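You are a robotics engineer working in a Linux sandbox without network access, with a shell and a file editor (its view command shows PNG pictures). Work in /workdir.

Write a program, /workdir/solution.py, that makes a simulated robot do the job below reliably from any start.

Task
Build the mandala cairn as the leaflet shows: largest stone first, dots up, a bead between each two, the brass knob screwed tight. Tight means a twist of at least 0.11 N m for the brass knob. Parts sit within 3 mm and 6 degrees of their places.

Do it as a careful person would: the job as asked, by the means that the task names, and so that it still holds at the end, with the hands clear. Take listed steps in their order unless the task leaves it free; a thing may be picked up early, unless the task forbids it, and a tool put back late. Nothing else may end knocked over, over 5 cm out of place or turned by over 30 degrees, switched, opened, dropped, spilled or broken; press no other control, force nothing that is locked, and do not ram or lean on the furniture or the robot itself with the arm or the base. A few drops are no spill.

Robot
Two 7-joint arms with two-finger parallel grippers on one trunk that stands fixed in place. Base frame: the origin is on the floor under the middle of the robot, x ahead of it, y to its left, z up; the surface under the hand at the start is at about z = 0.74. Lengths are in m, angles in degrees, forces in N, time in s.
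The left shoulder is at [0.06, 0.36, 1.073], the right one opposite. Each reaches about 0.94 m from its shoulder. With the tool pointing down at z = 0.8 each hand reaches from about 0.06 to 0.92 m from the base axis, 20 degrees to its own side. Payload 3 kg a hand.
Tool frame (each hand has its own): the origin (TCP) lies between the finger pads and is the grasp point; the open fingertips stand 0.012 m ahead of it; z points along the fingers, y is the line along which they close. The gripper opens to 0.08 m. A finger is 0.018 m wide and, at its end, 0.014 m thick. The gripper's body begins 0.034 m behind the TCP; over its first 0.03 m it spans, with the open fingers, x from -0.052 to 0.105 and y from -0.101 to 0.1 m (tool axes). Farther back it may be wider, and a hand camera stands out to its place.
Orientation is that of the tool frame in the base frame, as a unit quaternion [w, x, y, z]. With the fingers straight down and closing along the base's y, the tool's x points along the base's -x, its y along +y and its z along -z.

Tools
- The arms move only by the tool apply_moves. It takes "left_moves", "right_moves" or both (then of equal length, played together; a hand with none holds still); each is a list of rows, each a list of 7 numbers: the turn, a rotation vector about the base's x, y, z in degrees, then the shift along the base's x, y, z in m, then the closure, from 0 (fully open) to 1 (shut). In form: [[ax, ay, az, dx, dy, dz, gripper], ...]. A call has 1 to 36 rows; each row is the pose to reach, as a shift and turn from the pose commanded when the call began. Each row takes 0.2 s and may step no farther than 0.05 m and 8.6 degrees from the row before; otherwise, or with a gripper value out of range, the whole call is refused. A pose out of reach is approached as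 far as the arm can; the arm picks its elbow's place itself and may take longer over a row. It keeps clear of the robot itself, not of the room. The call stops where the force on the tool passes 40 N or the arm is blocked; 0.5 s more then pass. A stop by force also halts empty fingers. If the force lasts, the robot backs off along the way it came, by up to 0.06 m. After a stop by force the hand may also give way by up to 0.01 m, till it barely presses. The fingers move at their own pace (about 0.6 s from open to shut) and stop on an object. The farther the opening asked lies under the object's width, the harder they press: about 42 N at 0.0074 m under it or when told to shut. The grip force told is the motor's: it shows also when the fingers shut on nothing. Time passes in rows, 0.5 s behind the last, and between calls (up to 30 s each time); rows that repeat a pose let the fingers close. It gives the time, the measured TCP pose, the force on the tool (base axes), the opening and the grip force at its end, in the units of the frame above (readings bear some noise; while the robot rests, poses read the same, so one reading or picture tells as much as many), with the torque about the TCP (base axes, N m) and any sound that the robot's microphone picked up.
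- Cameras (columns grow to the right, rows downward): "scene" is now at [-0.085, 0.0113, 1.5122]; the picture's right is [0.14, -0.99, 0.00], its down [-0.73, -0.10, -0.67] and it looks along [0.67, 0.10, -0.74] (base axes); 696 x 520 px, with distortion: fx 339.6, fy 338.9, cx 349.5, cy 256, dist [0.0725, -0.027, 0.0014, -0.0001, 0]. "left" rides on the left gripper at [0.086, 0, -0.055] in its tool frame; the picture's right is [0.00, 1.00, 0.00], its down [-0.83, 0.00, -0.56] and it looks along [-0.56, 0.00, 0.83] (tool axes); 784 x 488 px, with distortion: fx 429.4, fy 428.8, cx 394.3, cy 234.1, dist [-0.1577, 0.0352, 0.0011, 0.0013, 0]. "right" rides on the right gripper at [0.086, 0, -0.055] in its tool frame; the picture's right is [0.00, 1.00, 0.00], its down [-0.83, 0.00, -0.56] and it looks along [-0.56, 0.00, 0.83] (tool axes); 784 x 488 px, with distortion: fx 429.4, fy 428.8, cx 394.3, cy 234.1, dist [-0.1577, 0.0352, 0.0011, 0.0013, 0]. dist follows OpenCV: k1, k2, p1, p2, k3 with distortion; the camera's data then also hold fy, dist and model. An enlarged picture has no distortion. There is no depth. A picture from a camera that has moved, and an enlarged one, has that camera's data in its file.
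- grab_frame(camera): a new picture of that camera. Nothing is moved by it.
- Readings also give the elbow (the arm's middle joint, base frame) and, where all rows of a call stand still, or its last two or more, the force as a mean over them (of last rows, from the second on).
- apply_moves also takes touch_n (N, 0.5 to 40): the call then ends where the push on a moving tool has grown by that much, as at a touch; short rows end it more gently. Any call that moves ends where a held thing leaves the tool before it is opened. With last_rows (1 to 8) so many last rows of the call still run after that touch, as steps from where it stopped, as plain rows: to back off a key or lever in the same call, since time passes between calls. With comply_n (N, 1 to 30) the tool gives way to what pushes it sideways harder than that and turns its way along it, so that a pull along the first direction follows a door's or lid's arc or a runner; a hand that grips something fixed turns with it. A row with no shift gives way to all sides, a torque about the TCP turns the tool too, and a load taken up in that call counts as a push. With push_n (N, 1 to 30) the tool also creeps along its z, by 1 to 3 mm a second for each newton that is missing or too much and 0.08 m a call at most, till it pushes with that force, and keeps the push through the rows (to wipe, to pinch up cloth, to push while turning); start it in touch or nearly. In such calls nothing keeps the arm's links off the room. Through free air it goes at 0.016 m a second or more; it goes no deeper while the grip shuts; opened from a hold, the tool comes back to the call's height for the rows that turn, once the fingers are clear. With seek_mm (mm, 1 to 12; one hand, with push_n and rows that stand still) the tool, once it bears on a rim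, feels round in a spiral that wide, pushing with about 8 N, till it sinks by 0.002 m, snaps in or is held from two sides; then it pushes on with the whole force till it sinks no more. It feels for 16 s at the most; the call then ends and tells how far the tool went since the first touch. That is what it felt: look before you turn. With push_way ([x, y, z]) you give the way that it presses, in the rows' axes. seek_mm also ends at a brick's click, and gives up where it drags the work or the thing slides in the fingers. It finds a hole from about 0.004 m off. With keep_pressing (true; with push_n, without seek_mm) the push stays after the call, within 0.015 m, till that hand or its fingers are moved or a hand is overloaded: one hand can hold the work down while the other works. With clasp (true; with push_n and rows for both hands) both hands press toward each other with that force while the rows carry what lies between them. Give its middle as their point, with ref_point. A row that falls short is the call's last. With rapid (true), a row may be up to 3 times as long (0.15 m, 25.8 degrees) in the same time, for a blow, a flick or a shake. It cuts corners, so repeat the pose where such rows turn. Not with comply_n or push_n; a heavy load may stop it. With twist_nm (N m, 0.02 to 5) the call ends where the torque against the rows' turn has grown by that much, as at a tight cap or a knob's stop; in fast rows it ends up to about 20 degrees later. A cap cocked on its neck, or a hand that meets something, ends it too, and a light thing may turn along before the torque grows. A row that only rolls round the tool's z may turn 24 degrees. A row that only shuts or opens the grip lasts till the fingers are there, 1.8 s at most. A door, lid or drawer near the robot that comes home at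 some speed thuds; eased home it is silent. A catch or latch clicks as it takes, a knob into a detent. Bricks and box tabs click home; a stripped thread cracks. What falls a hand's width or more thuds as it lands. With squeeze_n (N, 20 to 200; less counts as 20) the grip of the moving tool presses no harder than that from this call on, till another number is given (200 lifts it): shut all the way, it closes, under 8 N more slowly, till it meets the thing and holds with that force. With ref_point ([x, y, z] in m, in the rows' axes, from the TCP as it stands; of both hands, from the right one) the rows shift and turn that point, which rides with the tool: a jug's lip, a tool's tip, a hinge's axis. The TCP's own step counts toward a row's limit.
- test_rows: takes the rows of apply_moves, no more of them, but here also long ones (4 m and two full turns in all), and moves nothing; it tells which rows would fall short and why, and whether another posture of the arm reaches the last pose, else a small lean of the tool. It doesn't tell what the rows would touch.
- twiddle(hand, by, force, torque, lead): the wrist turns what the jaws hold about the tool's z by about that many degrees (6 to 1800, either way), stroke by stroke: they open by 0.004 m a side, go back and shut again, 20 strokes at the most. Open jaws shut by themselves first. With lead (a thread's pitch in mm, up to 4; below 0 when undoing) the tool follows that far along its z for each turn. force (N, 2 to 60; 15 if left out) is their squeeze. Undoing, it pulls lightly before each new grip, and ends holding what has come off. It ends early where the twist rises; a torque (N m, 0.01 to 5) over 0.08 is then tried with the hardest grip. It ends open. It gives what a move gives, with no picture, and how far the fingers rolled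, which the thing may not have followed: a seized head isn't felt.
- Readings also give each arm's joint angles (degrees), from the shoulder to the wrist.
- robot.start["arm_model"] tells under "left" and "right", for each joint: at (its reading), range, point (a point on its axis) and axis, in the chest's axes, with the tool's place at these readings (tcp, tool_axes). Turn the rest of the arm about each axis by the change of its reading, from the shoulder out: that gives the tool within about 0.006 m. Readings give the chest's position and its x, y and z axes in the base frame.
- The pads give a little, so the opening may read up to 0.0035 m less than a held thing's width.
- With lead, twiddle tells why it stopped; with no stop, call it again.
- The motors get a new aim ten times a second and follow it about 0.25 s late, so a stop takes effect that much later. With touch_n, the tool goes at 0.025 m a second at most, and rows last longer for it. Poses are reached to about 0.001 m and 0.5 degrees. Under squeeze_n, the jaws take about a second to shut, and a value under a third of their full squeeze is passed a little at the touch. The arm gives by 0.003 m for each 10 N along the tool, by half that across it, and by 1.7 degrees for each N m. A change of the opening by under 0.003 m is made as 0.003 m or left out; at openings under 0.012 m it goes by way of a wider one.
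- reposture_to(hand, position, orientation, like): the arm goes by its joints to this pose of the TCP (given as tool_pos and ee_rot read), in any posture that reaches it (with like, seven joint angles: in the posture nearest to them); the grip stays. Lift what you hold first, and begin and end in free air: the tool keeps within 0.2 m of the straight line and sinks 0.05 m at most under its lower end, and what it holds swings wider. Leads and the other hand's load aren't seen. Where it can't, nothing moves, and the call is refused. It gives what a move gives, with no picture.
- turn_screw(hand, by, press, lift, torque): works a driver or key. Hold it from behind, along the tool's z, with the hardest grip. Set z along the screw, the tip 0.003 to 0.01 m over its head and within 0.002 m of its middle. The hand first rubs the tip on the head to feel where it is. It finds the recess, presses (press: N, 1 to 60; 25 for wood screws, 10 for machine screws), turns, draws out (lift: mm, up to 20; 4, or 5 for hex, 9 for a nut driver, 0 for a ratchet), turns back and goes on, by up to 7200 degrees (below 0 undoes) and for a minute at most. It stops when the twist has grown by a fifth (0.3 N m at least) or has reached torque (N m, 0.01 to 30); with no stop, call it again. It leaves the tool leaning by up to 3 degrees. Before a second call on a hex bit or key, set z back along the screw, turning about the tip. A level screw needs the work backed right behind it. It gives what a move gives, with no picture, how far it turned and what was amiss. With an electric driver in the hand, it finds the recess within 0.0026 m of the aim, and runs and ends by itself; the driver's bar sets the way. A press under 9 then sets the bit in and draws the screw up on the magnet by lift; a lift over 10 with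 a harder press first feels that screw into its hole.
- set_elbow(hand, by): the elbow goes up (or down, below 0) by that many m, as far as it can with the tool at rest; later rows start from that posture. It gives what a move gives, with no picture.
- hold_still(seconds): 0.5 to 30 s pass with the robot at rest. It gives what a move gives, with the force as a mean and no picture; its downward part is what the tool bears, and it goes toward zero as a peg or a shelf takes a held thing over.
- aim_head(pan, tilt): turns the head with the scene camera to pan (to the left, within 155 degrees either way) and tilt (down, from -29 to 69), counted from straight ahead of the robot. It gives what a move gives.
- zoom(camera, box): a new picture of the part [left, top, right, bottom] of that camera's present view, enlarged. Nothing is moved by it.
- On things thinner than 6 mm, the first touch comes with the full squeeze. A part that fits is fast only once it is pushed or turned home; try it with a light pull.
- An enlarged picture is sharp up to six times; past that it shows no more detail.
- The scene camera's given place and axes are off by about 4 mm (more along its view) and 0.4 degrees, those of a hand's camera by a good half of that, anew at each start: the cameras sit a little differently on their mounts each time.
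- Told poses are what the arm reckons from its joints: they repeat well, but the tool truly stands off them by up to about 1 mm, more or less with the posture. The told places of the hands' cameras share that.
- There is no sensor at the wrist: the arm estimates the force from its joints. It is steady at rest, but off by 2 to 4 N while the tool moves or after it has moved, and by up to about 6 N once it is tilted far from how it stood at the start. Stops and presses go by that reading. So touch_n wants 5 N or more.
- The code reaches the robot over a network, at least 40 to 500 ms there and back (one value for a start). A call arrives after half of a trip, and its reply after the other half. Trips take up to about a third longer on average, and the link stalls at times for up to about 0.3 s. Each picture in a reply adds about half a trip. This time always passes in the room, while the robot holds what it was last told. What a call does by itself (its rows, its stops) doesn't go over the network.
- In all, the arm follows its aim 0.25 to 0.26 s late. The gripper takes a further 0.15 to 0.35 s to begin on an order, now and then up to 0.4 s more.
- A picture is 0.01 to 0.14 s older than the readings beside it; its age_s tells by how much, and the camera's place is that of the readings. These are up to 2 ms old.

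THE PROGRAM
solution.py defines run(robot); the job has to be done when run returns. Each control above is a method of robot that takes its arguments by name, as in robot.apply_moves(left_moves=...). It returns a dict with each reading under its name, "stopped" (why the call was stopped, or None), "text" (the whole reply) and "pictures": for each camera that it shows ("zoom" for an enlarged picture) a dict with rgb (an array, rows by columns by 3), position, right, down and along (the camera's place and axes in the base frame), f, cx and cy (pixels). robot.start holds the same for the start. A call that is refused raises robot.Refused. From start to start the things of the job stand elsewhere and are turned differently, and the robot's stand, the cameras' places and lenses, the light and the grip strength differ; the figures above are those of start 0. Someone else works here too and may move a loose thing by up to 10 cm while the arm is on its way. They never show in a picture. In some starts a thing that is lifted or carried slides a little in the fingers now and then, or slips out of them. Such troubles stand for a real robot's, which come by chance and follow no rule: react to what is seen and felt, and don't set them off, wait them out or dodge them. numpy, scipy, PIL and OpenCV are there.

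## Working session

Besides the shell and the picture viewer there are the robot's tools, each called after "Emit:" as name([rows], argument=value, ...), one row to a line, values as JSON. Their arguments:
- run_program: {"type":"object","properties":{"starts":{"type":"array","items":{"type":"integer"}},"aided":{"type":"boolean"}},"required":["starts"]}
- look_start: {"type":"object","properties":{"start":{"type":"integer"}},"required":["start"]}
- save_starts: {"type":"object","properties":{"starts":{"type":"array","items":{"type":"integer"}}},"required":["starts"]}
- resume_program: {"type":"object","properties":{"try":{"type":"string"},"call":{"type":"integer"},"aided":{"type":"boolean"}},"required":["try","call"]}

Start 0 reads:
time: 0.0
left_tool_pos: [0.4637, 0.2992, 1.0975]
left_ee_rot: [0.0, 0.0, 1.0, 0.0]
left_wrist_force: [0.0, 0.0, 0.0]
left_wrist_torque: [0.0, 0.0, 0.0]
left_finger_gap: 0.0802
left_gripper_force: 0.1
left_joint angles: [3.7, -25.6, 4.4, 140.8, 2.1, 64.8, 6.8]
left_elbow: [-0.0029, 0.3581, 1.3941]
right_tool_pos: [0.5067, -0.1342, 1.0278]
right_ee_rot: [0.0, -0.001, 1.0, 0.0]
right_wrist_force: [0.0, 0.0, 0.0]
right_wrist_torque: [0.0, 0.0, 0.0]
right_finger_gap: 0.0802
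right_gripper_force: 0.0
right_joint angles: [21.6, -5.2, 5.1, 131.4, 0.6, 53.8, 26.3]
right_elbow: [0.107, -0.3329, 1.3949]
chest position: [0.0, 0.0001, 1.0731]
chest axes: [[1.0, 0.0004, 0.0], [-0.0004, 1.0, 0.0], [0.0, 0.0, 1.0]]
head pan, tilt: [8.1, 47.8]
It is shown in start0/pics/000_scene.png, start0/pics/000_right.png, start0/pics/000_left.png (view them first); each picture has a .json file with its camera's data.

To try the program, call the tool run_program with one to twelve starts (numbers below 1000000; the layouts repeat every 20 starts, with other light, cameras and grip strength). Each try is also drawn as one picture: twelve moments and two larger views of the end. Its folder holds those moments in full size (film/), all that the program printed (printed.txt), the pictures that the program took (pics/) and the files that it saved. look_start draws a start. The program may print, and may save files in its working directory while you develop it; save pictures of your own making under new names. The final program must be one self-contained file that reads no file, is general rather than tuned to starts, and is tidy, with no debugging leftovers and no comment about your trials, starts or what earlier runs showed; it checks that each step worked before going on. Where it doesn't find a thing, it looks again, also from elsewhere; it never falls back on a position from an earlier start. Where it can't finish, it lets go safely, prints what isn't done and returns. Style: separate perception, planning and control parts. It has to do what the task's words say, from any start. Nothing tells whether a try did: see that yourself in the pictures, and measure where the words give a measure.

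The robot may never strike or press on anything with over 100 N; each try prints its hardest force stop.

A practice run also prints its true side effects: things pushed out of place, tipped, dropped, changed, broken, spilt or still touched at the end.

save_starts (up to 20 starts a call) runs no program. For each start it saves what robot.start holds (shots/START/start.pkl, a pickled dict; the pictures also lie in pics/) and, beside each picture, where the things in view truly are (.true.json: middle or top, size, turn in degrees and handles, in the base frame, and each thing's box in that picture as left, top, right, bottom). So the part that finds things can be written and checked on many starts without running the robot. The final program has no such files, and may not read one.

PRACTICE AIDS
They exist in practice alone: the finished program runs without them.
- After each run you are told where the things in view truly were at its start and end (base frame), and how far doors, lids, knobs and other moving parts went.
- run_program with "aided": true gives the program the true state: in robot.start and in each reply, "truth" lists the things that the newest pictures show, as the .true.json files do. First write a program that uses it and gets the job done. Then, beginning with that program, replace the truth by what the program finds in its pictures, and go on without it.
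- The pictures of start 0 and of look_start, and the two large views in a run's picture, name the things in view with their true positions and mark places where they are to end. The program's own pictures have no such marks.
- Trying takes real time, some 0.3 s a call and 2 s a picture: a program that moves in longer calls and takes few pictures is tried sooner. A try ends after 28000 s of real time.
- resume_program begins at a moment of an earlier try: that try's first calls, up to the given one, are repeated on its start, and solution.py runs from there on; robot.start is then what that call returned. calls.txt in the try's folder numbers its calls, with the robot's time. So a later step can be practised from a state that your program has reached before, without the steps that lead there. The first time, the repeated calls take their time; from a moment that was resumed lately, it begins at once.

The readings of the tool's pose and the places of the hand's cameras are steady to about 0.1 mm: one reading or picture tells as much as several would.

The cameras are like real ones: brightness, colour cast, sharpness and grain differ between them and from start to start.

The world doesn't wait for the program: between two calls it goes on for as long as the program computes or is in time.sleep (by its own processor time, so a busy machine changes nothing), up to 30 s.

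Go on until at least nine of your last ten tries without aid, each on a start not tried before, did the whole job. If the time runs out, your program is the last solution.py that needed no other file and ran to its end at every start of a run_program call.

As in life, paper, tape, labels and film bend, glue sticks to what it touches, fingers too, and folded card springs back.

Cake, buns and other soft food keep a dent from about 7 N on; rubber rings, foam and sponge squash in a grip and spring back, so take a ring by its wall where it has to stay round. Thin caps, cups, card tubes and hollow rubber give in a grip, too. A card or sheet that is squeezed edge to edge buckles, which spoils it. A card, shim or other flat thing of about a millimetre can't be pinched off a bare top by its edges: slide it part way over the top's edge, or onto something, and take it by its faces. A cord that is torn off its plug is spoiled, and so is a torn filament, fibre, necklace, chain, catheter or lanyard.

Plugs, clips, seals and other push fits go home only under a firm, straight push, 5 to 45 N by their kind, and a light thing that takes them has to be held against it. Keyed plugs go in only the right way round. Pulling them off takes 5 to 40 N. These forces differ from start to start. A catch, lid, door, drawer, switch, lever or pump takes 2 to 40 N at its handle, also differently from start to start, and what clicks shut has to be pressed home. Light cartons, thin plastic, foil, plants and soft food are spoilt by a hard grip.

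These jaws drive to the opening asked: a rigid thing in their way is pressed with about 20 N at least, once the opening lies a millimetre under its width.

```bash
cd /workdir; ls -laR . | head -50; cat start0/pics/*.json; nproc; free -g; python3 -c "import cv2, numpy, scipy; print(cv2.__version__, numpy.__version__, scipy.__version__)"
```

```text
.:
total 16
drwxr-xr-x  4 agent agent 4096 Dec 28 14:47 .
drwxr-xr-x 22 root  root  4096 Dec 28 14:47 ..
drwxr-xr-x  2 agent agent 4096 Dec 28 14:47 pics
drwxr-xr-x  3 agent agent 4096 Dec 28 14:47 start0

./pics:
total 8
drwxr-xr-x 2 agent agent 4096 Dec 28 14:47 .
drwxr-xr-x 4 agent agent 4096 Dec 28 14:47 ..

./start0:
total 12
drwxr-xr-x 3 agent agent 4096 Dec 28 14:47 .
drwxr-xr-x 4 agent agent 4096 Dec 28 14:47 ..
drwxr-xr-x 2 agent agent 4096 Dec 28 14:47 pics

./start0/pics:
total 1296
drwxr-xr-x 2 agent agent   4096 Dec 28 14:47 .
drwxr-xr-x 3 agent agent   4096 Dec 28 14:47 ..
-rw-r--r-- 1 agent agent    273 Jan  1  1970 000_left.json
-rw-r--r-- 1 agent agent 400049 Jan  1  1970 000_left.png
-rw-r--r-- 1 agent agent    271 Jan  1  1970 000_right.json
-rw-r--r-- 1 agent agent 402538 Jan  1  1970 000_right.png
-rw-r--r-- 1 agent agent    274 Jan  1  1970 000_scene.json
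-rw-r--r-- 1 agent agent 497331 Jan  1  1970 000_scene.png
{"position": [0.3779, 0.2999, 1.1517], "right": [0.0005, 1.0, 0.0007], "down": [0.8267, -0.0009, 0.5627], "along": [0.5627, 0.0003, -0.8267], "f": 429.4, "cx": 394.3, "cy": 234.1, "fy": 428.8, "dist": [-0.1577, 0.0352, 0.0011, 0.0013, 0], "model": "radial", "age_s": 0.036}{"position": [0.4211, -0.1343, 1.0826], "right": [-0.0011, 1.0, 0.0], "down": [0.8264, 0.0009, 0.5632], "along": [0.5632, 0.0008, -0.8264], "f": 429.4, "cx": 394.3, "cy": 234.1, "fy": 428.8, "dist": [-0.1577, 0.0352, 0.0011, 0.0013, 0], "model": "radial", "age_s": 0.022}{"position": [-0.085, 0.0113, 1.5122], "right": [0.1418, -0.9899, 0.0], "down": [-0.7331, -0.105, -0.672], "along": [0.6652, 0.0953, -0.7406], "f": 339.6, "cx": 349.5, "cy": 256.0, "fy": 338.9, "dist": [0.0725, -0.027, 0.0014, -0.0001, 0], "model": "radial", "age_s": 0.028}2
               total        used        free      shared  buff/cache   available
Mem:               3           0           3           0           0           3
Swap:              0           0           0
4.12.0 2.3.5 1.16.1
```

View /workdir/start0/pics/000_scene.png

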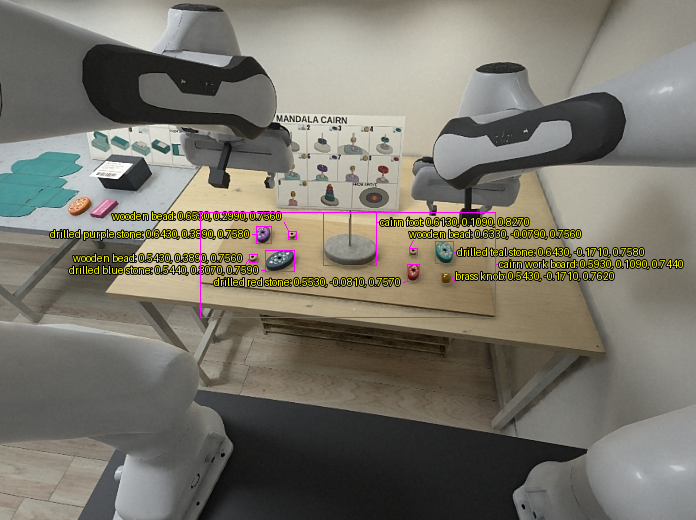

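View /workdir/start0/pics/000_right.png

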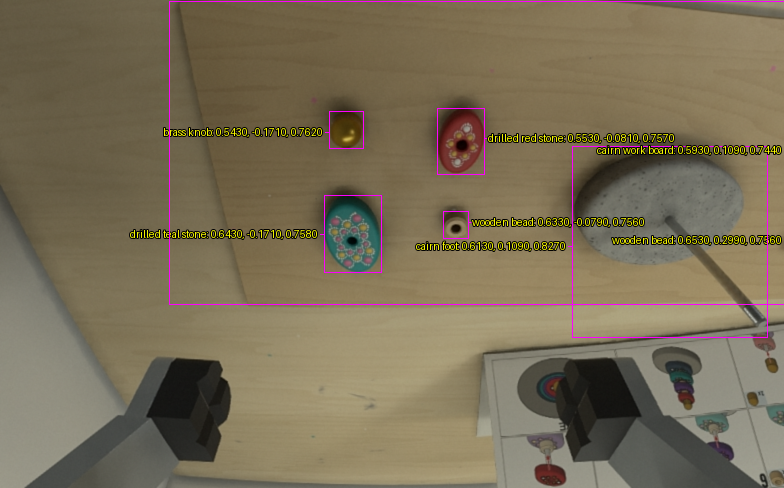

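View /workdir/start0/pics/000_left.png

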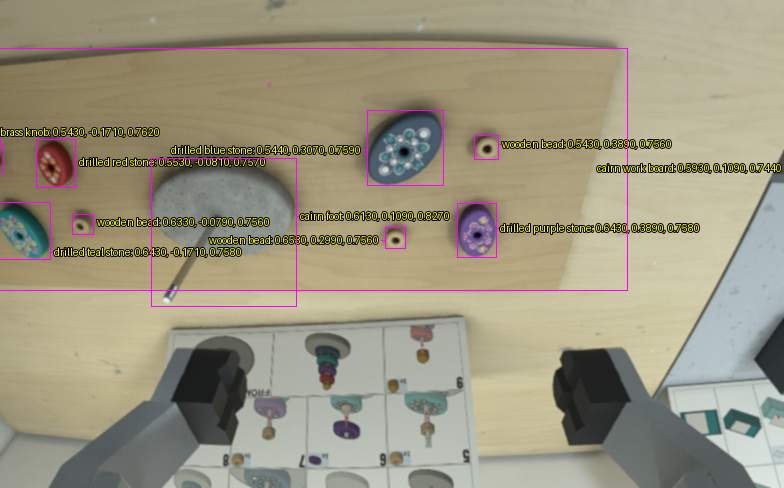

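Emit:
save_starts(starts=[0,1,2,3,4,5,6,7,8,9,10,11,12,13,14,15,16,17,18,19])

```text
shots/0: start.pkl, pics/000_scene.true.json, pics/000_right.true.json, pics/000_left.true.json
shots/1: start.pkl, pics/000_scene.true.json, pics/000_right.true.json, pics/000_left.true.json
shots/2: start.pkl, pics/000_scene.true.json, pics/000_right.true.json, pics/000_left.true.json
shots/3: start.pkl, pics/000_scene.true.json, pics/000_right.true.json, pics/000_left.true.json
shots/4: start.pkl, pics/000_scene.true.json, pics/000_right.true.json, pics/000_left.true.json
shots/5: start.pkl, pics/000_scene.true.json, pics/000_right.true.json, pics/000_left.true.json
shots/6: start.pkl, pics/000_scene.true.json, pics/000_right.true.json, pics/000_left.true.json
shots/7: start.pkl, pics/000_scene.true.json, pics/000_right.true.json, pics/000_left.true.json
shots/8: start.pkl, pics/000_scene.true.json, pics/000_right.true.json, pics/000_left.true.json
shots/9: start.pkl, pics/000_scene.true.json, pics/000_right.true.json, pics/000_left.true.json
shots/10: start.pkl, pics/000_scene.true.json, pics/000_right.true.json, pics/000_left.true.json
shots/11: start.pkl, pics/000_scene.true.json, pics/000_right.true.json, pics/000_left.true.json
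shots/12: start.pkl, pics/000_scene.true.json, pics/000_right.true.json, pics/000_left.true.json
shots/13: start.pkl, pics/000_scene.true.json, pics/000_right.true.json, pics/000_left.true.json
shots/14: start.pkl, pics/000_scene.true.json, pics/000_right.true.json, pics/000_left.true.json
shots/15: start.pkl, pics/000_scene.true.json, pics/000_right.true.json, pics/000_left.true.json
shots/16: start.pkl, pics/000_scene.true.json, pics/000_right.true.json, pics/000_left.true.json
shots/17: start.pkl, pics/000_scene.true.json, pics/000_right.true.json, pics/000_left.true.json
shots/18: start.pkl, pics/000_scene.true.json, pics/000_right.true.json, pics/000_left.true.json
shots/19: start.pkl, pics/000_scene.true.json, pics/000_right.true.json, pics/000_left.true.json
```

Emit:
look_start(start=1)

```text
time: 0.0
left_tool_pos: [0.5413, 0.1958, 1.0896]
left_ee_rot: [0.0, 0.0, 1.0, 0.0]
left_wrist_force: [0.0, 0.0, 0.0]
left_wrist_torque: [0.0, 0.0, 0.0]
left_finger_gap: 0.0799
left_gripper_force: 0.1
left_joint angles: [11.6, -7.5, 7.1, 124.3, 1.0, 63.1, 18.1]
left_elbow: [0.097, 0.342, 1.3968]
right_tool_pos: [0.5329, -0.2517, 0.9981]
right_ee_rot: [0.0, 0.0, 1.0, 0.0]
right_wrist_force: [0.0, 0.0, 0.0]
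right_wrist_torque: [0.0, 0.0, 0.0]
right_finger_gap: 0.0799
right_gripper_force: 0.0
right_joint angles: [7.6, -5.2, 5.3, 136.3, 0.6, 49.0, 12.4]
right_elbow: [0.112, -0.3452, 1.395]
chest position: [0.0, 0.0001, 1.073]
chest axes: [[1.0, 0.0004, 0.0], [-0.0004, 1.0, 0.0], [0.0, 0.0, 1.0]]
head pan, tilt: [-4.1, 48.1]
pictures: runs/002_start1/pics/000_scene.png, runs/002_start1/pics/000_right.png, runs/002_start1/pics/000_left.png
```

```bash
cd /workdir; cat shots/0/pics/000_scene.true.json; echo; ls shots/0/pics; python3 -c "
import pickle
d=pickle.load(open('shots/0/start.pkl','rb'))
for k,v in d.items():
    if k=='pictures':
        for c,p in v.items(): print(c,{a:(b if a!='rgb' else b.shape) for a,b in p.items()})
    else: print(k,repr(v))
"
```

```text
{"time_s": 0.0, "things": [{"name": "drilled blue stone", "centre": [0.544, 0.307, 0.759], "size": [0.088, 0.056, 0.02], "yaw": 136.0, "tilt": 0, "foot_top_z": [0.749, 0.769], "box": [265, 250, 294, 271]}, {"name": "wooden bead", "centre": [0.653, 0.299, 0.756], "size": [0.022, 0.022, 0.014], "yaw": -90.0, "tilt": 0, "foot_top_z": [0.749, 0.763], "box": [288, 231, 296, 239]}, {"name": "drilled teal stone", "centre": [0.643, -0.171, 0.758], "size": [0.076, 0.049, 0.019], "yaw": 10.0, "tilt": 0, "foot_top_z": [0.749, 0.768], "box": [435, 241, 453, 263]}, {"name": "wooden bead", "centre": [0.633, -0.079, 0.756], "size": [0.022, 0.022, 0.014], "yaw": -136.0, "tilt": 0, "foot_top_z": [0.749, 0.763], "box": [409, 248, 417, 255]}, {"name": "drilled purple stone", "centre": [0.643, 0.389, 0.758], "size": [0.064, 0.042, 0.018], "yaw": 5.0, "tilt": 0, "foot_top_z": [0.749, 0.767], "box": [256, 226, 271, 243]}, {"name": "wooden bead", "centre": [0.543, 0.389, 0.756], "size": [0.022, 0.022, 0.014], "yaw": -90.0, "tilt": 0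, "foot_top_z": [0.749, 0.763], "box": [249, 254, 257, 262]}, {"name": "drilled red stone", "centre": [0.553, -0.081, 0.757], "size": [0.052, 0.035, 0.017], "yaw": -10.0, "tilt": 0, "foot_top_z": [0.749, 0.766], "box": [407, 264, 419, 281]}, {"name": "brass knob", "centre": [0.543, -0.171, 0.762], "size": [0.025, 0.025, 0.026], "yaw": -90.0, "tilt": 0, "foot_top_z": [0.749, 0.774], "box": [441, 273, 451, 283]}, {"name": "cairn foot", "centre": [0.613, 0.109, 0.827], "size": [0.16, 0.11, 0.157], "yaw": -90.0, "tilt": 0, "foot_top_z": [0.749, 0.906], "box": [323, 212, 376, 265]}, {"name": "cairn work board", "centre": [0.593, 0.109, 0.744], "size": [0.8, 0.3, 0.009], "yaw": -90.0, "tilt": 0, "foot_top_z": [0.74, 0.749], "box": [200, 212, 495, 317]}]}
000_left.json
000_left.png
000_left.true.json
000_right.json
000_right.png
000_right.true.json
000_scene.json
000_scene.png
000_scene.true.json
stopped None
text 'time: 0.0\nleft_tool_pos: [0.4637, 0.2992, 1.0975]\nleft_ee_rot: [0.0, 0.0, 1.0, 0.0]\nleft_wrist_force: [0.0, 0.0, 0.0]\nleft_wrist_torque: [0.0, 0.0, 0.0]\nleft_finger_gap: 0.0802\nleft_gripper_force: 0.1\nleft_joint angles: [3.7, -25.6, 4.4, 140.8, 2.1, 64.8, 6.8]\nleft_elbow: [-0.0029, 0.3581, 1.3941]\nright_tool_pos: [0.5067, -0.1342, 1.0278]\nright_ee_rot: [0.0, -0.001, 1.0, 0.0]\nright_wrist_force: [0.0, 0.0, 0.0]\nright_wrist_torque: [0.0, 0.0, 0.0]\nright_finger_gap: 0.0802\nright_gripper_force: 0.0\nright_joint angles: [21.6, -5.2, 5.1, 131.4, 0.6, 53.8, 26.3]\nright_elbow: [0.107, -0.3329, 1.3949]\nchest position: [0.0, 0.0001, 1.0731]\nchest axes: [[1.0, 0.0004, 0.0], [-0.0004, 1.0, 0.0], [0.0, 0.0, 1.0]]\nhead pan, tilt: [8.1, 47.8]'
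time 0.0
left_tool_pos [0.4637, 0.2992, 1.0975]
left_ee_rot [0.0, 0.0, 1.0, 0.0]
left_wrist_force [0.0, 0.0, 0.0]
left_wrist_torque [0.0, 0.0, 0.0]
left_finger_gap 0.0802
left_gripper_force 0.1
left_joint angles [3.7, -25.6, 4.4, 140.8, 2.1, 64.8, 6.8]
left_elbow [-0.0029, 0.3581, 1.3941]
right_tool_pos [0.5067, -0.1342, 1.0278]
right_ee_rot [0.0, -0.001, 1.0, 0.0]
right_wrist_force [0.0, 0.0, 0.0]
right_wrist_torque [0.0, 0.0, 0.0]
right_finger_gap 0.0802
right_gripper_force 0.0
right_joint angles [21.6, -5.2, 5.1, 131.4, 0.6, 53.8, 26.3]
right_elbow [0.107, -0.3329, 1.3949]
chest position [0.0, 0.0001, 1.0731]
chest axes [[1.0, 0.0004, 0.0], [-0.0004, 1.0, 0.0], [0.0, 0.0, 1.0]]
head pan, tilt [8.1, 47.8]
scene {'position': array([-0.085 ,  0.0113,  1.5122]), 'right': array([ 0.1418, -0.9899,  0.    ]), 'down': array([-0.7331, -0.105 , -0.672 ]), 'along': array([ 0.6652,  0.0953, -0.7406]), 'f': 339.6, 'cx': 349.5, 'cy': 256.0, 'fy': 338.9, 'dist': array([ 0.0725, -0.027 ,  0.0014, -0.0001,  0.    ]), 'model': 'radial', 'age_s': 0.028, 'rgb': (520, 696, 3)}
right {'position': array([ 0.4211, -0.1343,  1.0826]), 'right': array([-0.0011,  1.    ,  0.    ]), 'down': array([0.8264, 0.0009, 0.5632]), 'along': array([ 5.632e-01,  8.000e-04, -8.264e-01]), 'f': 429.4, 'cx': 394.3, 'cy': 234.1, 'fy': 428.8, 'dist': array([-0.1577,  0.0352,  0.0011,  0.0013,  0.    ]), 'model': 'radial', 'age_s': 0.022, 'rgb': (488, 784, 3)}
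left {'position': array([0.3779, 0.2999, 1.1517]), 'right': array([5.e-04, 1.e+00, 7.e-04]), 'down': array([ 0.8267, -0.0009,  0.5627]), 'along': array([ 5.627e-01,  3.000e-04, -8.267e-01]), 'f': 429.4, 'cx': 394.3, 'cy': 234.1, 'fy': 428.8, 'dist': array([-0.1577,  0.0352,  0.0011,  0.0013,  0.    ]), 'model': 'radial', 'age_s': 0.036, 'rgb': (488, 784, 3)}
arm_model {'left': {'at': [3.68, -25.62, 4.44, 140.79, 2.08, 64.83, 6.77], 'range': [[-164.0, 164.0], [-99.0, 99.0], [-164.0, 164.0], [6.0, 174.0], [-164.0, 164.0], [-33.0, 179.0], [-209.0, 119.0]], 'point': [[0.06, 0.36, 0.0], [0.06, 0.36, 0.0], [-0.0763, 0.3688, 0.2849], [-0.0027, 0.3576, 0.3205], [0.3767, 0.3094, 0.2314], [0.3767, 0.3094, 0.2314], [0.464, 0.2991, 0.1244]], 'axis': [[0.0, 0.0, -1.0], [0.0643, 0.9979, 0.0], [0.4315, -0.0278, -0.9017], [0.1337, 0.9905, 0.0335], [-0.8983, 0.1069, 0.4261], [0.1184, 0.993, 0.0006], [0.0008, -0.0007, 1.0]], 'slides': [False, False, False, False, False, False, False], 'tcp': [0.464, 0.2991, 0.0244], 'tool_axes': [[-1.0, 0.0006, 0.0008], [0.0006, 1.0, 0.0007], [-0.0008, 0.0007, -1.0]]}, 'right': {'at': [21.6, -5.16, 5.12, 131.35, 0.57, 53.79, 26.31], 'range': [[-164.0, 164.0], [-99.0, 99.0], [-164.0, 164.0], [6.0, 174.0], [-164.0, 164.0], [-33.0, 179.0], [-209.0, 119.0]], 'point': [[0.06, -0.36, 0.0], [0.06, -0.36, 0.0], [0.0336, -0.3705, 0.3147], [0.1069, -0.3335, 0.3221], [0.4278, -0.1735, 0.1618], [0.4278, -0.1735, 0.1618], [0.5067, -0.1344, 0.0548]], 'axis': [[0.0, 0.0, 1.0], [-0.3682, 0.9298, 0.0], [-0.0837, -0.0331, 0.9959], [-0.4494, 0.8933, -0.008], [0.7229, 0.3583, -0.5908], [-0.4442, 0.8959, -0.0001], [0.0001, -0.0001, -1.0]], 'slides': [False, False, False, False, False, False, False], 'tcp': [0.5067, -0.1344, -0.0452], 'tool_axes': [[-1.0, -0.001, -0.0001], [-0.001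, 1.0, -0.0001], [0.0001, -0.0001, -1.0]]}}
```

View /workdir/runs/002_start1/pics/000_scene.png

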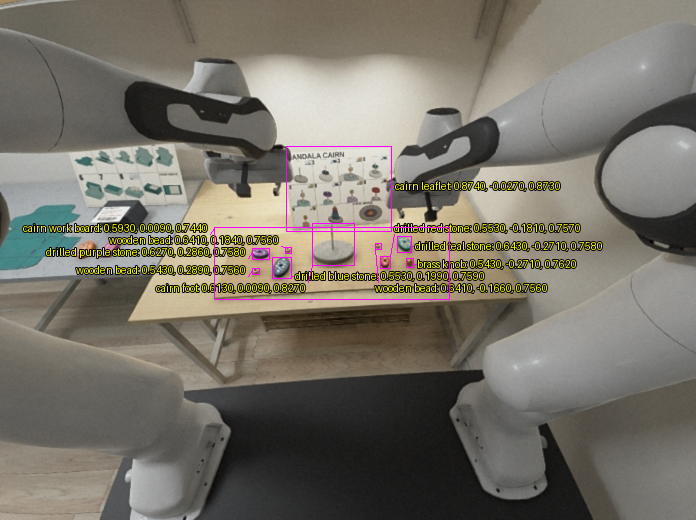

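```bash
cd /workdir; python3 -c "
import json,pickle
for s in range(20):
    th={}
    d=pickle.load(open(f'shots/{s}/start.pkl','rb'))
    for c in ['scene','left','right']:
        for t in json.load(open(f'shots/{s}/pics/000_{c}.true.json'))['things']:
            th[(t['name'],tuple(t['centre']))]=t
    print('==',s,d['left_tool_pos'],d['right_tool_pos'],d['head pan, tilt'],[round(d['pictures'][c]['f']) for c in ['scene','left','right']], d['pictures']['left']['rgb'].shape, d['pictures']['scene']['rgb'].shape)
    for k,t in sorted(th.items()):
        if s<3 or 'cairn' in t['name']: print('  ',t['name'],t['centre'],t['size'],t['yaw'],t['tilt'],t['foot_top_z'])
    if s>=3: print('   ',[(t['name'].split()[1],t['centre'][:2],t['yaw'],t['tilt']) for k,t in sorted(th.items()) if 'cairn' not in t['name']])
"
```

```text
== 0 [0.4637, 0.2992, 1.0975] [0.5067, -0.1342, 1.0278] [8.1, 47.8] [340, 429, 429] (488, 784, 3) (520, 696, 3)
   brass knob [0.543, -0.171, 0.762] [0.025, 0.025, 0.026] -90.0 0 [0.749, 0.774]
   cairn foot [0.613, 0.109, 0.827] [0.16, 0.11, 0.157] -90.0 0 [0.749, 0.906]
   cairn work board [0.593, 0.109, 0.744] [0.8, 0.3, 0.009] -90.0 0 [0.74, 0.749]
   drilled blue stone [0.544, 0.307, 0.759] [0.088, 0.056, 0.02] 136.0 0 [0.749, 0.769]
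   drilled purple stone [0.643, 0.389, 0.758] [0.064, 0.042, 0.018] 5.0 0 [0.749, 0.767]
   drilled red stone [0.553, -0.081, 0.757] [0.052, 0.035, 0.017] -10.0 0 [0.749, 0.766]
   drilled teal stone [0.643, -0.171, 0.758] [0.076, 0.049, 0.019] 10.0 0 [0.749, 0.768]
   wooden bead [0.543, 0.389, 0.756] [0.022, 0.022, 0.014] -90.0 0 [0.749, 0.763]
   wooden bead [0.633, -0.079, 0.756] [0.022, 0.022, 0.014] -136.0 0 [0.749, 0.763]
   wooden bead [0.653, 0.299, 0.756] [0.022, 0.022, 0.014] -90.0 0 [0.749, 0.763]
== 1 [0.5413, 0.1958, 1.0896] [0.5329, -0.2517, 0.9981] [-4.1, 48.1] [266, 429, 429] (488, 784, 3) (520, 696, 3)
   brass knob [0.543, -0.271, 0.762] [0.025, 0.025, 0.026] -90.0 0 [0.749, 0.774]
   cairn foot [0.613, 0.009, 0.827] [0.16, 0.11, 0.157] -90.0 0 [0.749, 0.906]
   cairn leaflet [0.874, -0.027, 0.873] [0.42, 0.193, 0.265] -87.0 0 [0.74, 1.005]
   cairn work board [0.593, 0.009, 0.744] [0.8, 0.3, 0.009] -90.0 0 [0.74, 0.749]
   drilled blue stone [0.553, 0.199, 0.759] [0.088, 0.056, 0.02] -15.0 0 [0.749, 0.769]
   drilled purple stone [0.627, 0.286, 0.758] [0.064, 0.042, 0.018] 80.0 0 [0.749, 0.767]
   drilled red stone [0.553, -0.181, 0.757] [0.052, 0.035, 0.017] -10.0 0 [0.749, 0.766]
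   drilled teal stone [0.643, -0.271, 0.758] [0.076, 0.049, 0.019] 10.0 0 [0.749, 0.768]
   wooden bead [0.543, 0.289, 0.756] [0.022, 0.022, 0.014] -90.0 0 [0.749, 0.763]
   wooden bead [0.641, -0.166, 0.756] [0.022, 0.022, 0.014] -141.0 0 [0.749, 0.763]
   wooden bead [0.641, 0.184, 0.756] [0.022, 0.022, 0.014] -80.0 0 [0.749, 0.763]
== 2 [0.4929, 0.1895, 1.0366] [0.5628, -0.2903, 1.0247] [3.3, 49.1] [339, 429, 429] (488, 784, 3) (520, 696, 3)
   brass knob [0.493, -0.271, 0.762] [0.025, 0.025, 0.026] -90.0 0 [0.749, 0.774]
   cairn foot [0.563, 0.009, 0.827] [0.16, 0.11, 0.157] -90.0 0 [0.749, 0.906]
   cairn work board [0.543, 0.009, 0.744] [0.8, 0.3, 0.009] -90.0 0 [0.74, 0.749]
   drilled blue stone [0.503, 0.199, 0.759] [0.088, 0.056, 0.02] -15.0 0 [0.749, 0.769]
   drilled purple stone [0.593, 0.289, 0.758] [0.064, 0.042, 0.018] 5.0 0 [0.749, 0.767]
   drilled red stone [0.516, -0.162, 0.757] [0.052, 0.035, 0.017] -63.0 0 [0.749, 0.766]
   drilled teal stone [0.593, -0.271, 0.758] [0.076, 0.049, 0.019] 10.0 0 [0.749, 0.768]
   wooden bead [0.493, 0.289, 0.756] [0.022, 0.022, 0.014] -90.0 0 [0.749, 0.763]
   wooden bead [0.603, -0.181, 0.756] [0.022, 0.022, 0.014] -90.0 0 [0.749, 0.763]
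   wooden bead [0.622, 0.185, 0.756] [0.022, 0.022, 0.014] 180.0 0 [0.749, 0.763]
== 3 [0.4811, 0.2425, 1.069] [0.5102, -0.1187, 0.9959] [2.5, 47.5] [311, 429, 429] (488, 784, 3) (520, 696, 3)
   cairn foot [0.613, 0.059, 0.827] [0.16, 0.11, 0.157] -90.0 0 [0.749, 0.906]
   cairn work board [0.593, 0.059, 0.744] [0.8, 0.3, 0.009] -90.0 0 [0.74, 0.749]
    [('knob', [0.535, -0.234], -32.0, 0), ('blue', [0.553, 0.249], -15.0, 0), ('purple', [0.643, 0.339], 5.0, 0), ('red', [0.553, -0.131], -10.0, 0), ('teal', [0.643, -0.221], 10.0, 0), ('bead', [0.528, 0.324], -109.0, 0), ('bead', [0.64, 0.231], -137.0, 0), ('bead', [0.653, -0.131], -90.0, 0)]
== 4 [0.5179, 0.2484, 1.0115] [0.5816, -0.2143, 1.0571] [-2.0, 46.4] [281, 429, 429] (488, 784, 3) (520, 696, 3)
   cairn foot [0.663, 0.009, 0.827] [0.16, 0.11, 0.157] -90.0 0 [0.749, 0.906]
   cairn work board [0.643, 0.009, 0.744] [0.8, 0.3, 0.009] -90.0 0 [0.74, 0.749]
    [('knob', [0.593, -0.271], -90.0, 0), ('blue', [0.603, 0.199], -15.0, 0), ('purple', [0.689, 0.298], -5.0, 0), ('red', [0.603, -0.181], -10.0, 0), ('teal', [0.693, -0.271], 10.0, 0), ('bead', [0.593, 0.289], -90.0, 0), ('bead', [0.703, -0.181], -90.0, 0), ('bead', [0.703, 0.199], -90.0, 0)]
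== 5 [0.6305, 0.2251, 1.0027] [0.5694, -0.363, 1.0246] [-2.0, 47.2] [300, 429, 429] (488, 784, 3) (520, 696, 3)
   cairn foot [0.613, -0.041, 0.827] [0.16, 0.11, 0.157] -90.0 0 [0.749, 0.906]
   cairn work board [0.593, -0.041, 0.744] [0.8, 0.3, 0.009] -90.0 0 [0.74, 0.749]
    [('knob', [0.543, -0.321], -90.0, 0), ('blue', [0.553, 0.149], -15.0, 0), ('purple', [0.643, 0.239], 5.0, 0), ('red', [0.562, -0.231], -14.0, 0), ('teal', [0.643, -0.321], 10.0, 0), ('bead', [0.543, 0.239], -90.0, 0), ('bead', [0.653, 0.149], -90.0, 0), ('bead', [0.66, -0.248], 141.0, 0)]
== 6 [0.5422, 0.2432, 1.0332] [0.5853, -0.228, 0.9952] [1.4, 44.1] [274, 429, 429] (488, 784, 3) (520, 696, 3)
   cairn foot [0.713, -0.041, 0.827] [0.16, 0.11, 0.157] -90.0 0 [0.749, 0.906]
   cairn leaflet [0.991, -0.13, 0.873] [0.42, 0.193, 0.265] -87.0 0 [0.74, 1.005]
   cairn work board [0.693, -0.041, 0.744] [0.8, 0.3, 0.009] -90.0 0 [0.74, 0.749]
    [('knob', [0.643, -0.321], -90.0, 0), ('blue', [0.639, 0.142], 18.0, 0), ('purple', [0.743, 0.239], 5.0, 0), ('red', [0.666, -0.219], 121.0, 0), ('teal', [0.743, -0.321], 10.0, 0), ('bead', [0.643, 0.239], -90.0, 0), ('bead', [0.753, -0.231], -90.0, 0), ('bead', [0.753, 0.149], -90.0, 0)]
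== 7 [0.5442, 0.1899, 1.0195] [0.5441, -0.1615, 1.048] [-0.2, 46.5] [284, 429, 429] (488, 784, 3) (520, 696, 3)
   cairn foot [0.663, 0.009, 0.827] [0.16, 0.11, 0.157] -90.0 0 [0.749, 0.906]
   cairn work board [0.643, 0.009, 0.744] [0.8, 0.3, 0.009] -90.0 0 [0.74, 0.749]
    [('knob', [0.593, -0.271], -90.0, 0), ('blue', [0.588, 0.213], -97.0, 0), ('purple', [0.693, 0.289], 5.0, 0), ('red', [0.603, -0.181], -10.0, 0), ('teal', [0.682, -0.256], -69.0, 0), ('bead', [0.593, 0.289], -90.0, 0), ('bead', [0.684, 0.2], -55.0, 0), ('bead', [0.703, -0.181], -90.0, 0)]
== 8 [0.6062, 0.1537, 1.0124] [0.6103, -0.3327, 1.1019] [-9.6, 48.8] [350, 429, 429] (488, 784, 3) (520, 696, 3)
   cairn foot [0.613, -0.091, 0.827] [0.16, 0.11, 0.157] -90.0 0 [0.749, 0.906]
   cairn leaflet [0.881, -0.038, 0.873] [0.42, 0.193, 0.265] -95.0 0 [0.74, 1.005]
   cairn work board [0.593, -0.091, 0.744] [0.8, 0.3, 0.009] -90.0 0 [0.74, 0.749]
    [('knob', [0.543, -0.371], -90.0, 0), ('blue', [0.553, 0.099], -15.0, 0), ('purple', [0.643, 0.189], 5.0, 0), ('red', [0.553, -0.281], -10.0, 0), ('teal', [0.625, -0.367], 89.0, 0), ('bead', [0.536, 0.183], -2.0, 0), ('bead', [0.653, -0.281], -90.0, 0), ('bead', [0.653, 0.099], -90.0, 0)]
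== 9 [0.5416, 0.2907, 1.0195] [0.6084, -0.2803, 1.0448] [1.2, 45.1] [288, 429, 429] (488, 784, 3) (520, 696, 3)
   cairn foot [0.663, 0.009, 0.827] [0.16, 0.11, 0.157] -90.0 0 [0.749, 0.906]
   cairn work board [0.643, 0.009, 0.744] [0.8, 0.3, 0.009] -90.0 0 [0.74, 0.749]
    [('knob', [0.583, -0.289], 69.0, 0), ('blue', [0.603, 0.199], -15.0, 0), ('purple', [0.693, 0.289], 5.0, 0), ('red', [0.603, -0.181], -10.0, 0), ('teal', [0.693, -0.271], 10.0, 0), ('bead', [0.593, 0.289], -90.0, 0), ('bead', [0.703, 0.199], -90.0, 0), ('bead', [0.712, -0.195], 52.0, 0)]
== 10 [0.5728, 0.2497, 1.0479] [0.482, -0.2331, 1.0226] [-5.4, 45.7] [306, 429, 429] (488, 784, 3) (520, 696, 3)
   cairn foot [0.663, -0.041, 0.827] [0.16, 0.11, 0.157] -90.0 0 [0.749, 0.906]
   cairn work board [0.643, -0.041, 0.744] [0.8, 0.3, 0.009] -90.0 0 [0.74, 0.749]
    [('knob', [0.593, -0.321], -90.0, 0), ('blue', [0.589, 0.14], -80.0, 0), ('purple', [0.693, 0.239], 5.0, 0), ('red', [0.589, -0.247], 98.0, 0), ('teal', [0.693, -0.321], 10.0, 0), ('bead', [0.593, 0.239], -90.0, 0), ('bead', [0.703, -0.231], -90.0, 0), ('bead', [0.703, 0.149], -90.0, 0)]
== 11 [0.5738, 0.2779, 1.0729] [0.5355, -0.2285, 1.1033] [5.5, 46.7] [307, 429, 429] (488, 784, 3) (520, 696, 3)
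   cairn foot [0.613, 0.009, 0.827] [0.16, 0.11, 0.157] -90.0 0 [0.749, 0.906]
   cairn work board [0.593, 0.009, 0.744] [0.8, 0.3, 0.009] -90.0 0 [0.74, 0.749]
    [('knob', [0.554, -0.266], 115.0, 0), ('blue', [0.553, 0.199], -15.0, 0), ('purple', [0.643, 0.289], 5.0, 0), ('red', [0.572, -0.195], 168.0, 0), ('teal', [0.643, -0.271], 10.0, 0), ('bead', [0.543, 0.289], -90.0, 0), ('bead', [0.643, -0.189], -127.0, 0), ('bead', [0.653, 0.199], -90.0, 0)]
== 12 [0.537, 0.1507, 1.0595] [0.5607, -0.3554, 1.012] [-6.5, 47.8] [295, 429, 429] (488, 784, 3) (520, 696, 3)
   cairn foot [0.613, -0.041, 0.827] [0.16, 0.11, 0.157] -90.0 0 [0.749, 0.906]
   cairn work board [0.593, -0.041, 0.744] [0.8, 0.3, 0.009] -90.0 0 [0.74, 0.749]
    [('knob', [0.533, -0.325], 85.0, 0), ('blue', [0.553, 0.149], -15.0, 0), ('purple', [0.643, 0.239], 5.0, 0), ('red', [0.553, -0.231], -10.0, 0), ('teal', [0.643, -0.321], 10.0, 0), ('bead', [0.543, 0.239], -90.0, 0), ('bead', [0.653, -0.231], -90.0, 0), ('bead', [0.653, 0.149], -90.0, 0)]
== 13 [0.4728, 0.2257, 1.0627] [0.6194, -0.3242, 1.0315] [1.8, 50.2] [310, 429, 429] (488, 784, 3) (520, 696, 3)
   cairn foot [0.563, 0.009, 0.827] [0.16, 0.11, 0.157] -90.0 0 [0.749, 0.906]
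   cairn leaflet [0.853, -0.072, 0.873] [0.42, 0.193, 0.265] -102.0 0 [0.74, 1.005]
   cairn work board [0.543, 0.009, 0.744] [0.8, 0.3, 0.009] -90.0 0 [0.74, 0.749]
    [('knob', [0.501, -0.259], -17.0, 0), ('blue', [0.522, 0.194], 25.0, 0), ('purple', [0.593, 0.289], 5.0, 0), ('red', [0.503, -0.181], -10.0, 0), ('teal', [0.593, -0.271], 10.0, 0), ('bead', [0.493, 0.289], -90.0, 0), ('bead', [0.603, -0.181], -90.0, 0), ('bead', [0.61, 0.209], 92.0, 0)]
== 14 [0.5823, 0.2137, 1.0884] [0.6289, -0.1955, 1.0814] [1.2, 45.2] [350, 429, 429] (488, 784, 3) (520, 696, 3)
   cairn foot [0.663, 0.009, 0.827] [0.16, 0.11, 0.157] -90.0 0 [0.749, 0.906]
   cairn work board [0.643, 0.009, 0.744] [0.8, 0.3, 0.009] -90.0 0 [0.74, 0.749]
    [('knob', [0.593, -0.271], -90.0, 0), ('blue', [0.603, 0.199], -15.0, 0), ('purple', [0.693, 0.289], 5.0, 0), ('red', [0.603, -0.181], -10.0, 0), ('teal', [0.693, -0.271], 10.0, 0), ('bead', [0.582, 0.302], -18.0, 0), ('bead', [0.703, -0.181], -90.0, 0), ('bead', [0.703, 0.199], -90.0, 0)]
== 15 [0.6173, 0.1526, 1.0575] [0.523, -0.3569, 1.0482] [-1.6, 44.1] [299, 429, 429] (488, 784, 3) (520, 696, 3)
   cairn foot [0.713, -0.091, 0.827] [0.16, 0.11, 0.157] -90.0 0 [0.749, 0.906]
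   cairn work board [0.693, -0.091, 0.744] [0.8, 0.3, 0.009] -90.0 0 [0.74, 0.749]
    [('knob', [0.643, -0.371], -90.0, 0), ('blue', [0.653, 0.099], -15.0, 0), ('purple', [0.743, 0.189], 5.0, 0), ('red', [0.643, -0.287], -82.0, 0), ('teal', [0.743, -0.371], 10.0, 0), ('bead', [0.643, 0.189], -90.0, 0), ('bead', [0.739, 0.091], 140.0, 0), ('bead', [0.753, -0.281], -90.0, 0)]
== 16 [0.4835, 0.2627, 1.0837] [0.6275, -0.2355, 1.0184] [16.9, 66.6] [271, 429, 429] (488, 784, 3) (520, 696, 3)
   cairn foot [0.463, 0.009, 0.827] [0.16, 0.11, 0.157] -90.0 0 [0.749, 0.906]
   cairn leaflet [0.728, -0.04, 0.873] [0.42, 0.193, 0.265] -93.0 0 [0.74, 1.005]
   cairn work board [0.443, 0.009, 0.744] [0.8, 0.3, 0.009] -90.0 0 [0.74, 0.749]
    [('knob', [0.398, -0.291], 12.0, 0), ('blue', [0.403, 0.199], -15.0, 0), ('purple', [0.508, 0.302], -162.0, 0), ('red', [0.403, -0.181], -10.0, 0), ('teal', [0.493, -0.271], 10.0, 0), ('bead', [0.393, 0.289], -90.0, 0), ('bead', [0.493, 0.214], 153.0, 0), ('bead', [0.503, -0.181], -90.0, 0)]
== 17 [0.6085, 0.1683, 1.0292] [0.6031, -0.2895, 1.0217] [-1.0, 47.1] [332, 429, 429] (488, 784, 3) (520, 696, 3)
   cairn foot [0.613, -0.041, 0.827] [0.16, 0.11, 0.157] -90.0 0 [0.749, 0.906]
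   cairn leaflet [0.921, -0.069, 0.873] [0.42, 0.193, 0.265] -91.0 0 [0.74, 1.005]
   cairn work board [0.593, -0.041, 0.744] [0.8, 0.3, 0.009] -90.0 0 [0.74, 0.749]
    [('knob', [0.543, -0.321], -90.0, 0), ('blue', [0.553, 0.149], -15.0, 0), ('purple', [0.643, 0.239], 5.0, 0), ('red', [0.553, -0.231], -10.0, 0), ('teal', [0.643, -0.321], 10.0, 0), ('bead', [0.543, 0.239], -90.0, 0), ('bead', [0.653, 0.149], -90.0, 0), ('bead', [0.668, -0.224], -157.0, 0)]
== 18 [0.5037, 0.1582, 1.0361] [0.4907, -0.2801, 1.0334] [-3.9, 47.5] [360, 429, 429] (488, 784, 3) (520, 696, 3)
   cairn foot [0.613, -0.091, 0.827] [0.16, 0.11, 0.157] -90.0 0 [0.749, 0.906]
   cairn work board [0.593, -0.091, 0.744] [0.8, 0.3, 0.009] -90.0 0 [0.74, 0.749]
    [('knob', [0.543, -0.371], -90.0, 0), ('blue', [0.553, 0.099], -15.0, 0), ('purple', [0.662, 0.192], 178.0, 0), ('red', [0.553, -0.281], -10.0, 0), ('teal', [0.643, -0.371], 10.0, 0), ('bead', [0.543, 0.189], -90.0, 0), ('bead', [0.653, -0.281], -90.0, 0), ('bead', [0.653, 0.099], -90.0, 0)]
== 19 [0.6085, 0.1063, 1.0609] [0.4987, -0.331, 1.0983] [-9.9, 48.8] [315, 429, 429] (488, 784, 3) (520, 696, 3)
   cairn foot [0.663, -0.091, 0.827] [0.16, 0.11, 0.157] -90.0 0 [0.749, 0.906]
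   cairn work board [0.643, -0.091, 0.744] [0.8, 0.3, 0.009] -90.0 0 [0.74, 0.749]
    [('knob', [0.593, -0.371], -90.0, 0), ('blue', [0.603, 0.099], -15.0, 0), ('purple', [0.693, 0.189], 5.0, 0), ('red', [0.603, -0.281], -10.0, 0), ('teal', [0.709, -0.353], 149.0, 0), ('bead', [0.593, 0.189], -90.0, 0), ('bead', [0.703, -0.281], -90.0, 0), ('bead', [0.703, 0.099], -90.0, 0)]
```

```bash
cd /workdir; python3 -c "
import pickle,numpy as np,cv2
ims=[]
for s in range(20):
    d=pickle.load(open(f'shots/{s}/start.pkl','rb'))
    ims.append(cv2.resize(d['pictures']['scene']['rgb'],(400,300),interpolation=cv2.INTER_AREA))
m=np.vstack([np.hstack(ims[i*4:i*4+4]) for i in range(5)])
cv2.imwrite('pics/m_scene.png',m[:,:,::-1])
"
```

```text
(no output)
```

View /workdir/pics/m_scene.png

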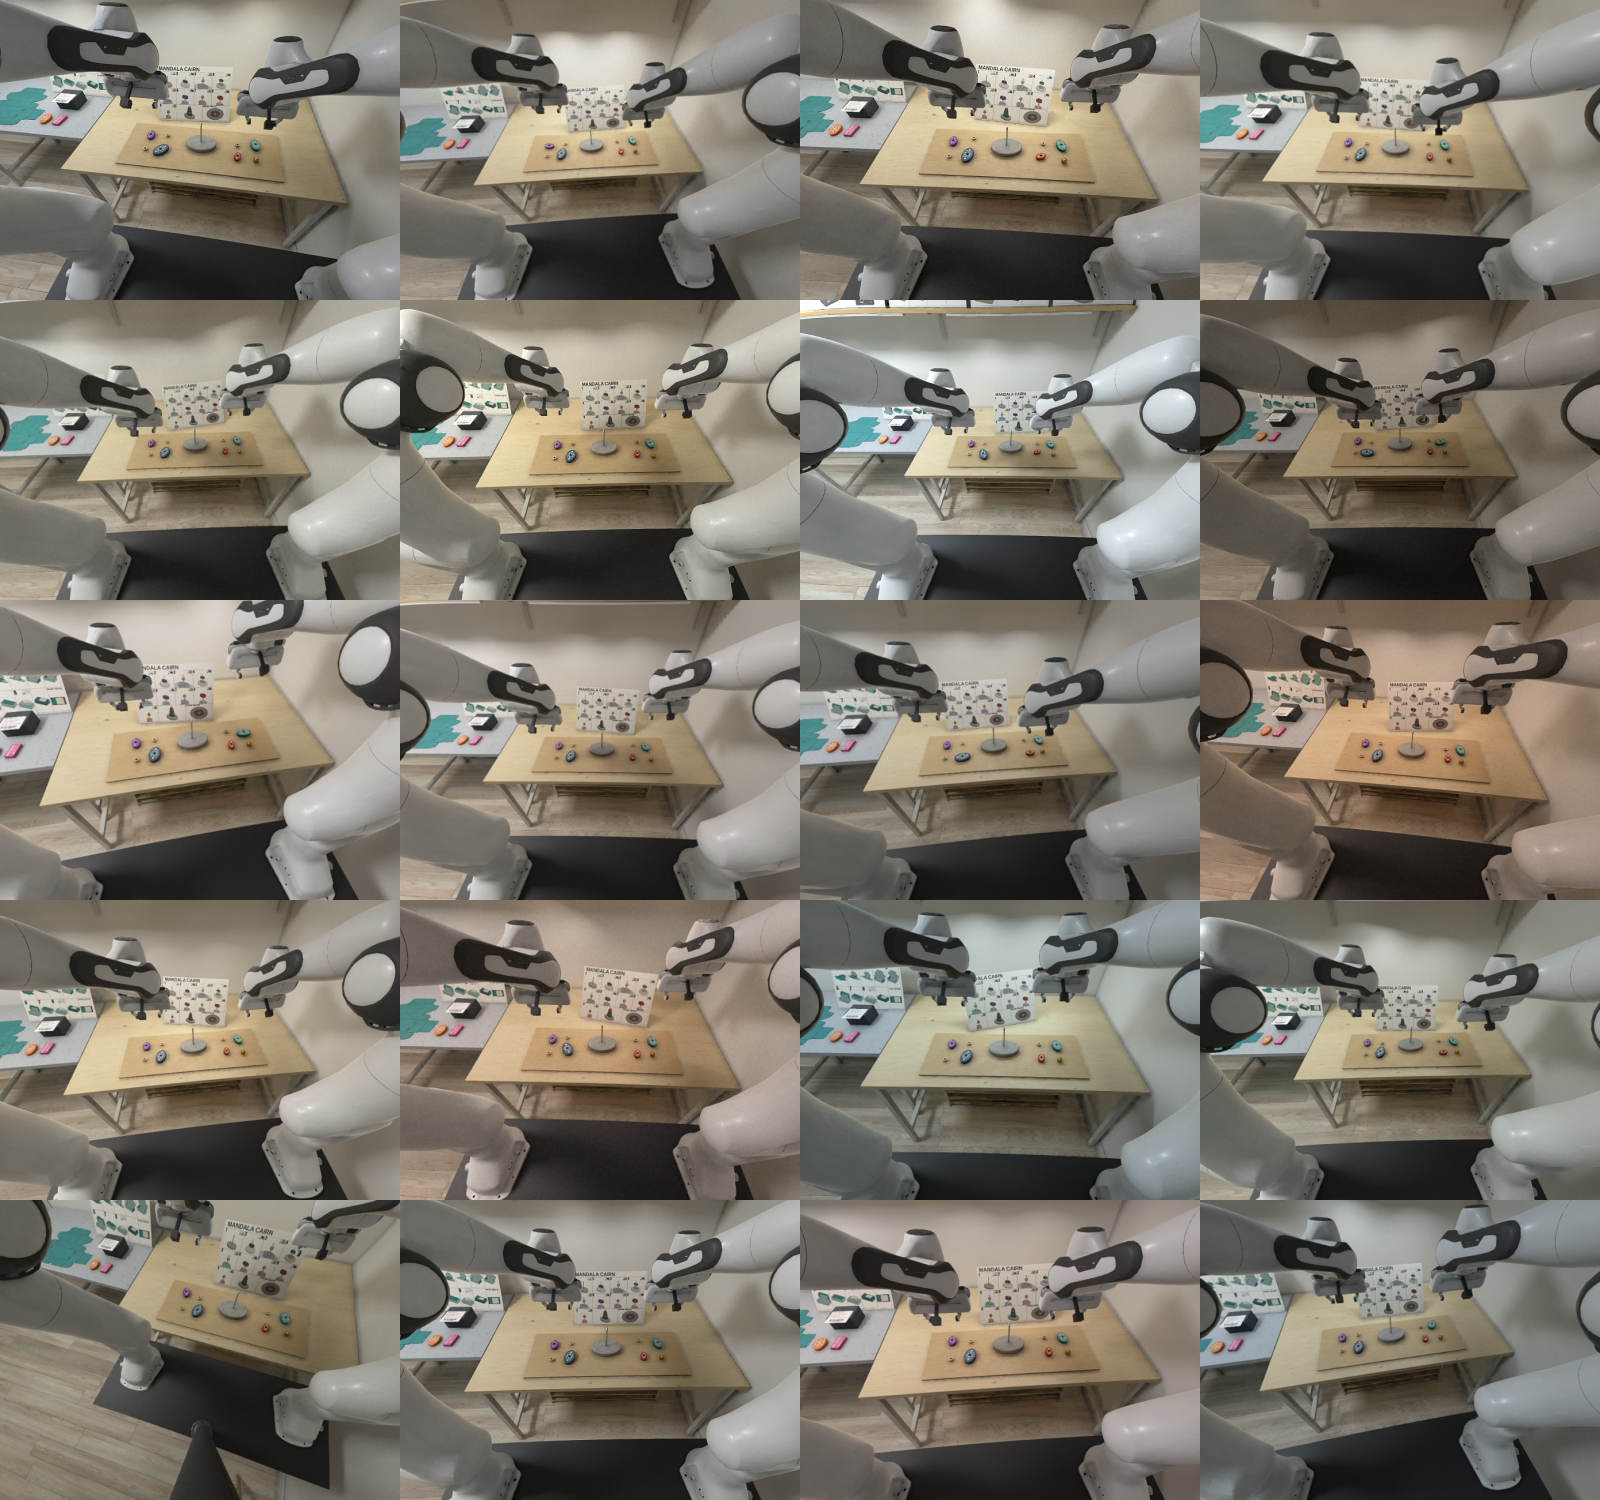

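```bash
cd /workdir; cat > solution.py <<'E'
import numpy as np, pickle
from PIL import Image
def run(robot):
    s=robot.start
    print([k for k in s])
    print(dir(robot))
    r=robot.apply_moves(left_moves=[[0,0,0,0,0.04*i,0,0] for i in range(1,4)], right_moves=[[0,0,0,0,-0.03*i,0,0] for i in range(1,4)])
    print(r['text']); print(list(r['pictures']))
    r=robot.zoom(camera='scene',box=[265,105,415,220])
    print(r['text']); print({k:(v if k!='rgb' else v.shape) for k,v in r['pictures']['zoom'].items()})
    r=robot.zoom(camera='scene',box=[270,160,410,215])
    r=robot.zoom(camera='scene',box=[310,200,390,270])
    r=robot.zoom(camera='scene',box=[240,215,310,280])
    r=robot.zoom(camera='scene',box=[395,230,465,290])
    r=robot.grab_frame(camera='right')
    print(r['text'])
E
```

```text
(no output)
```

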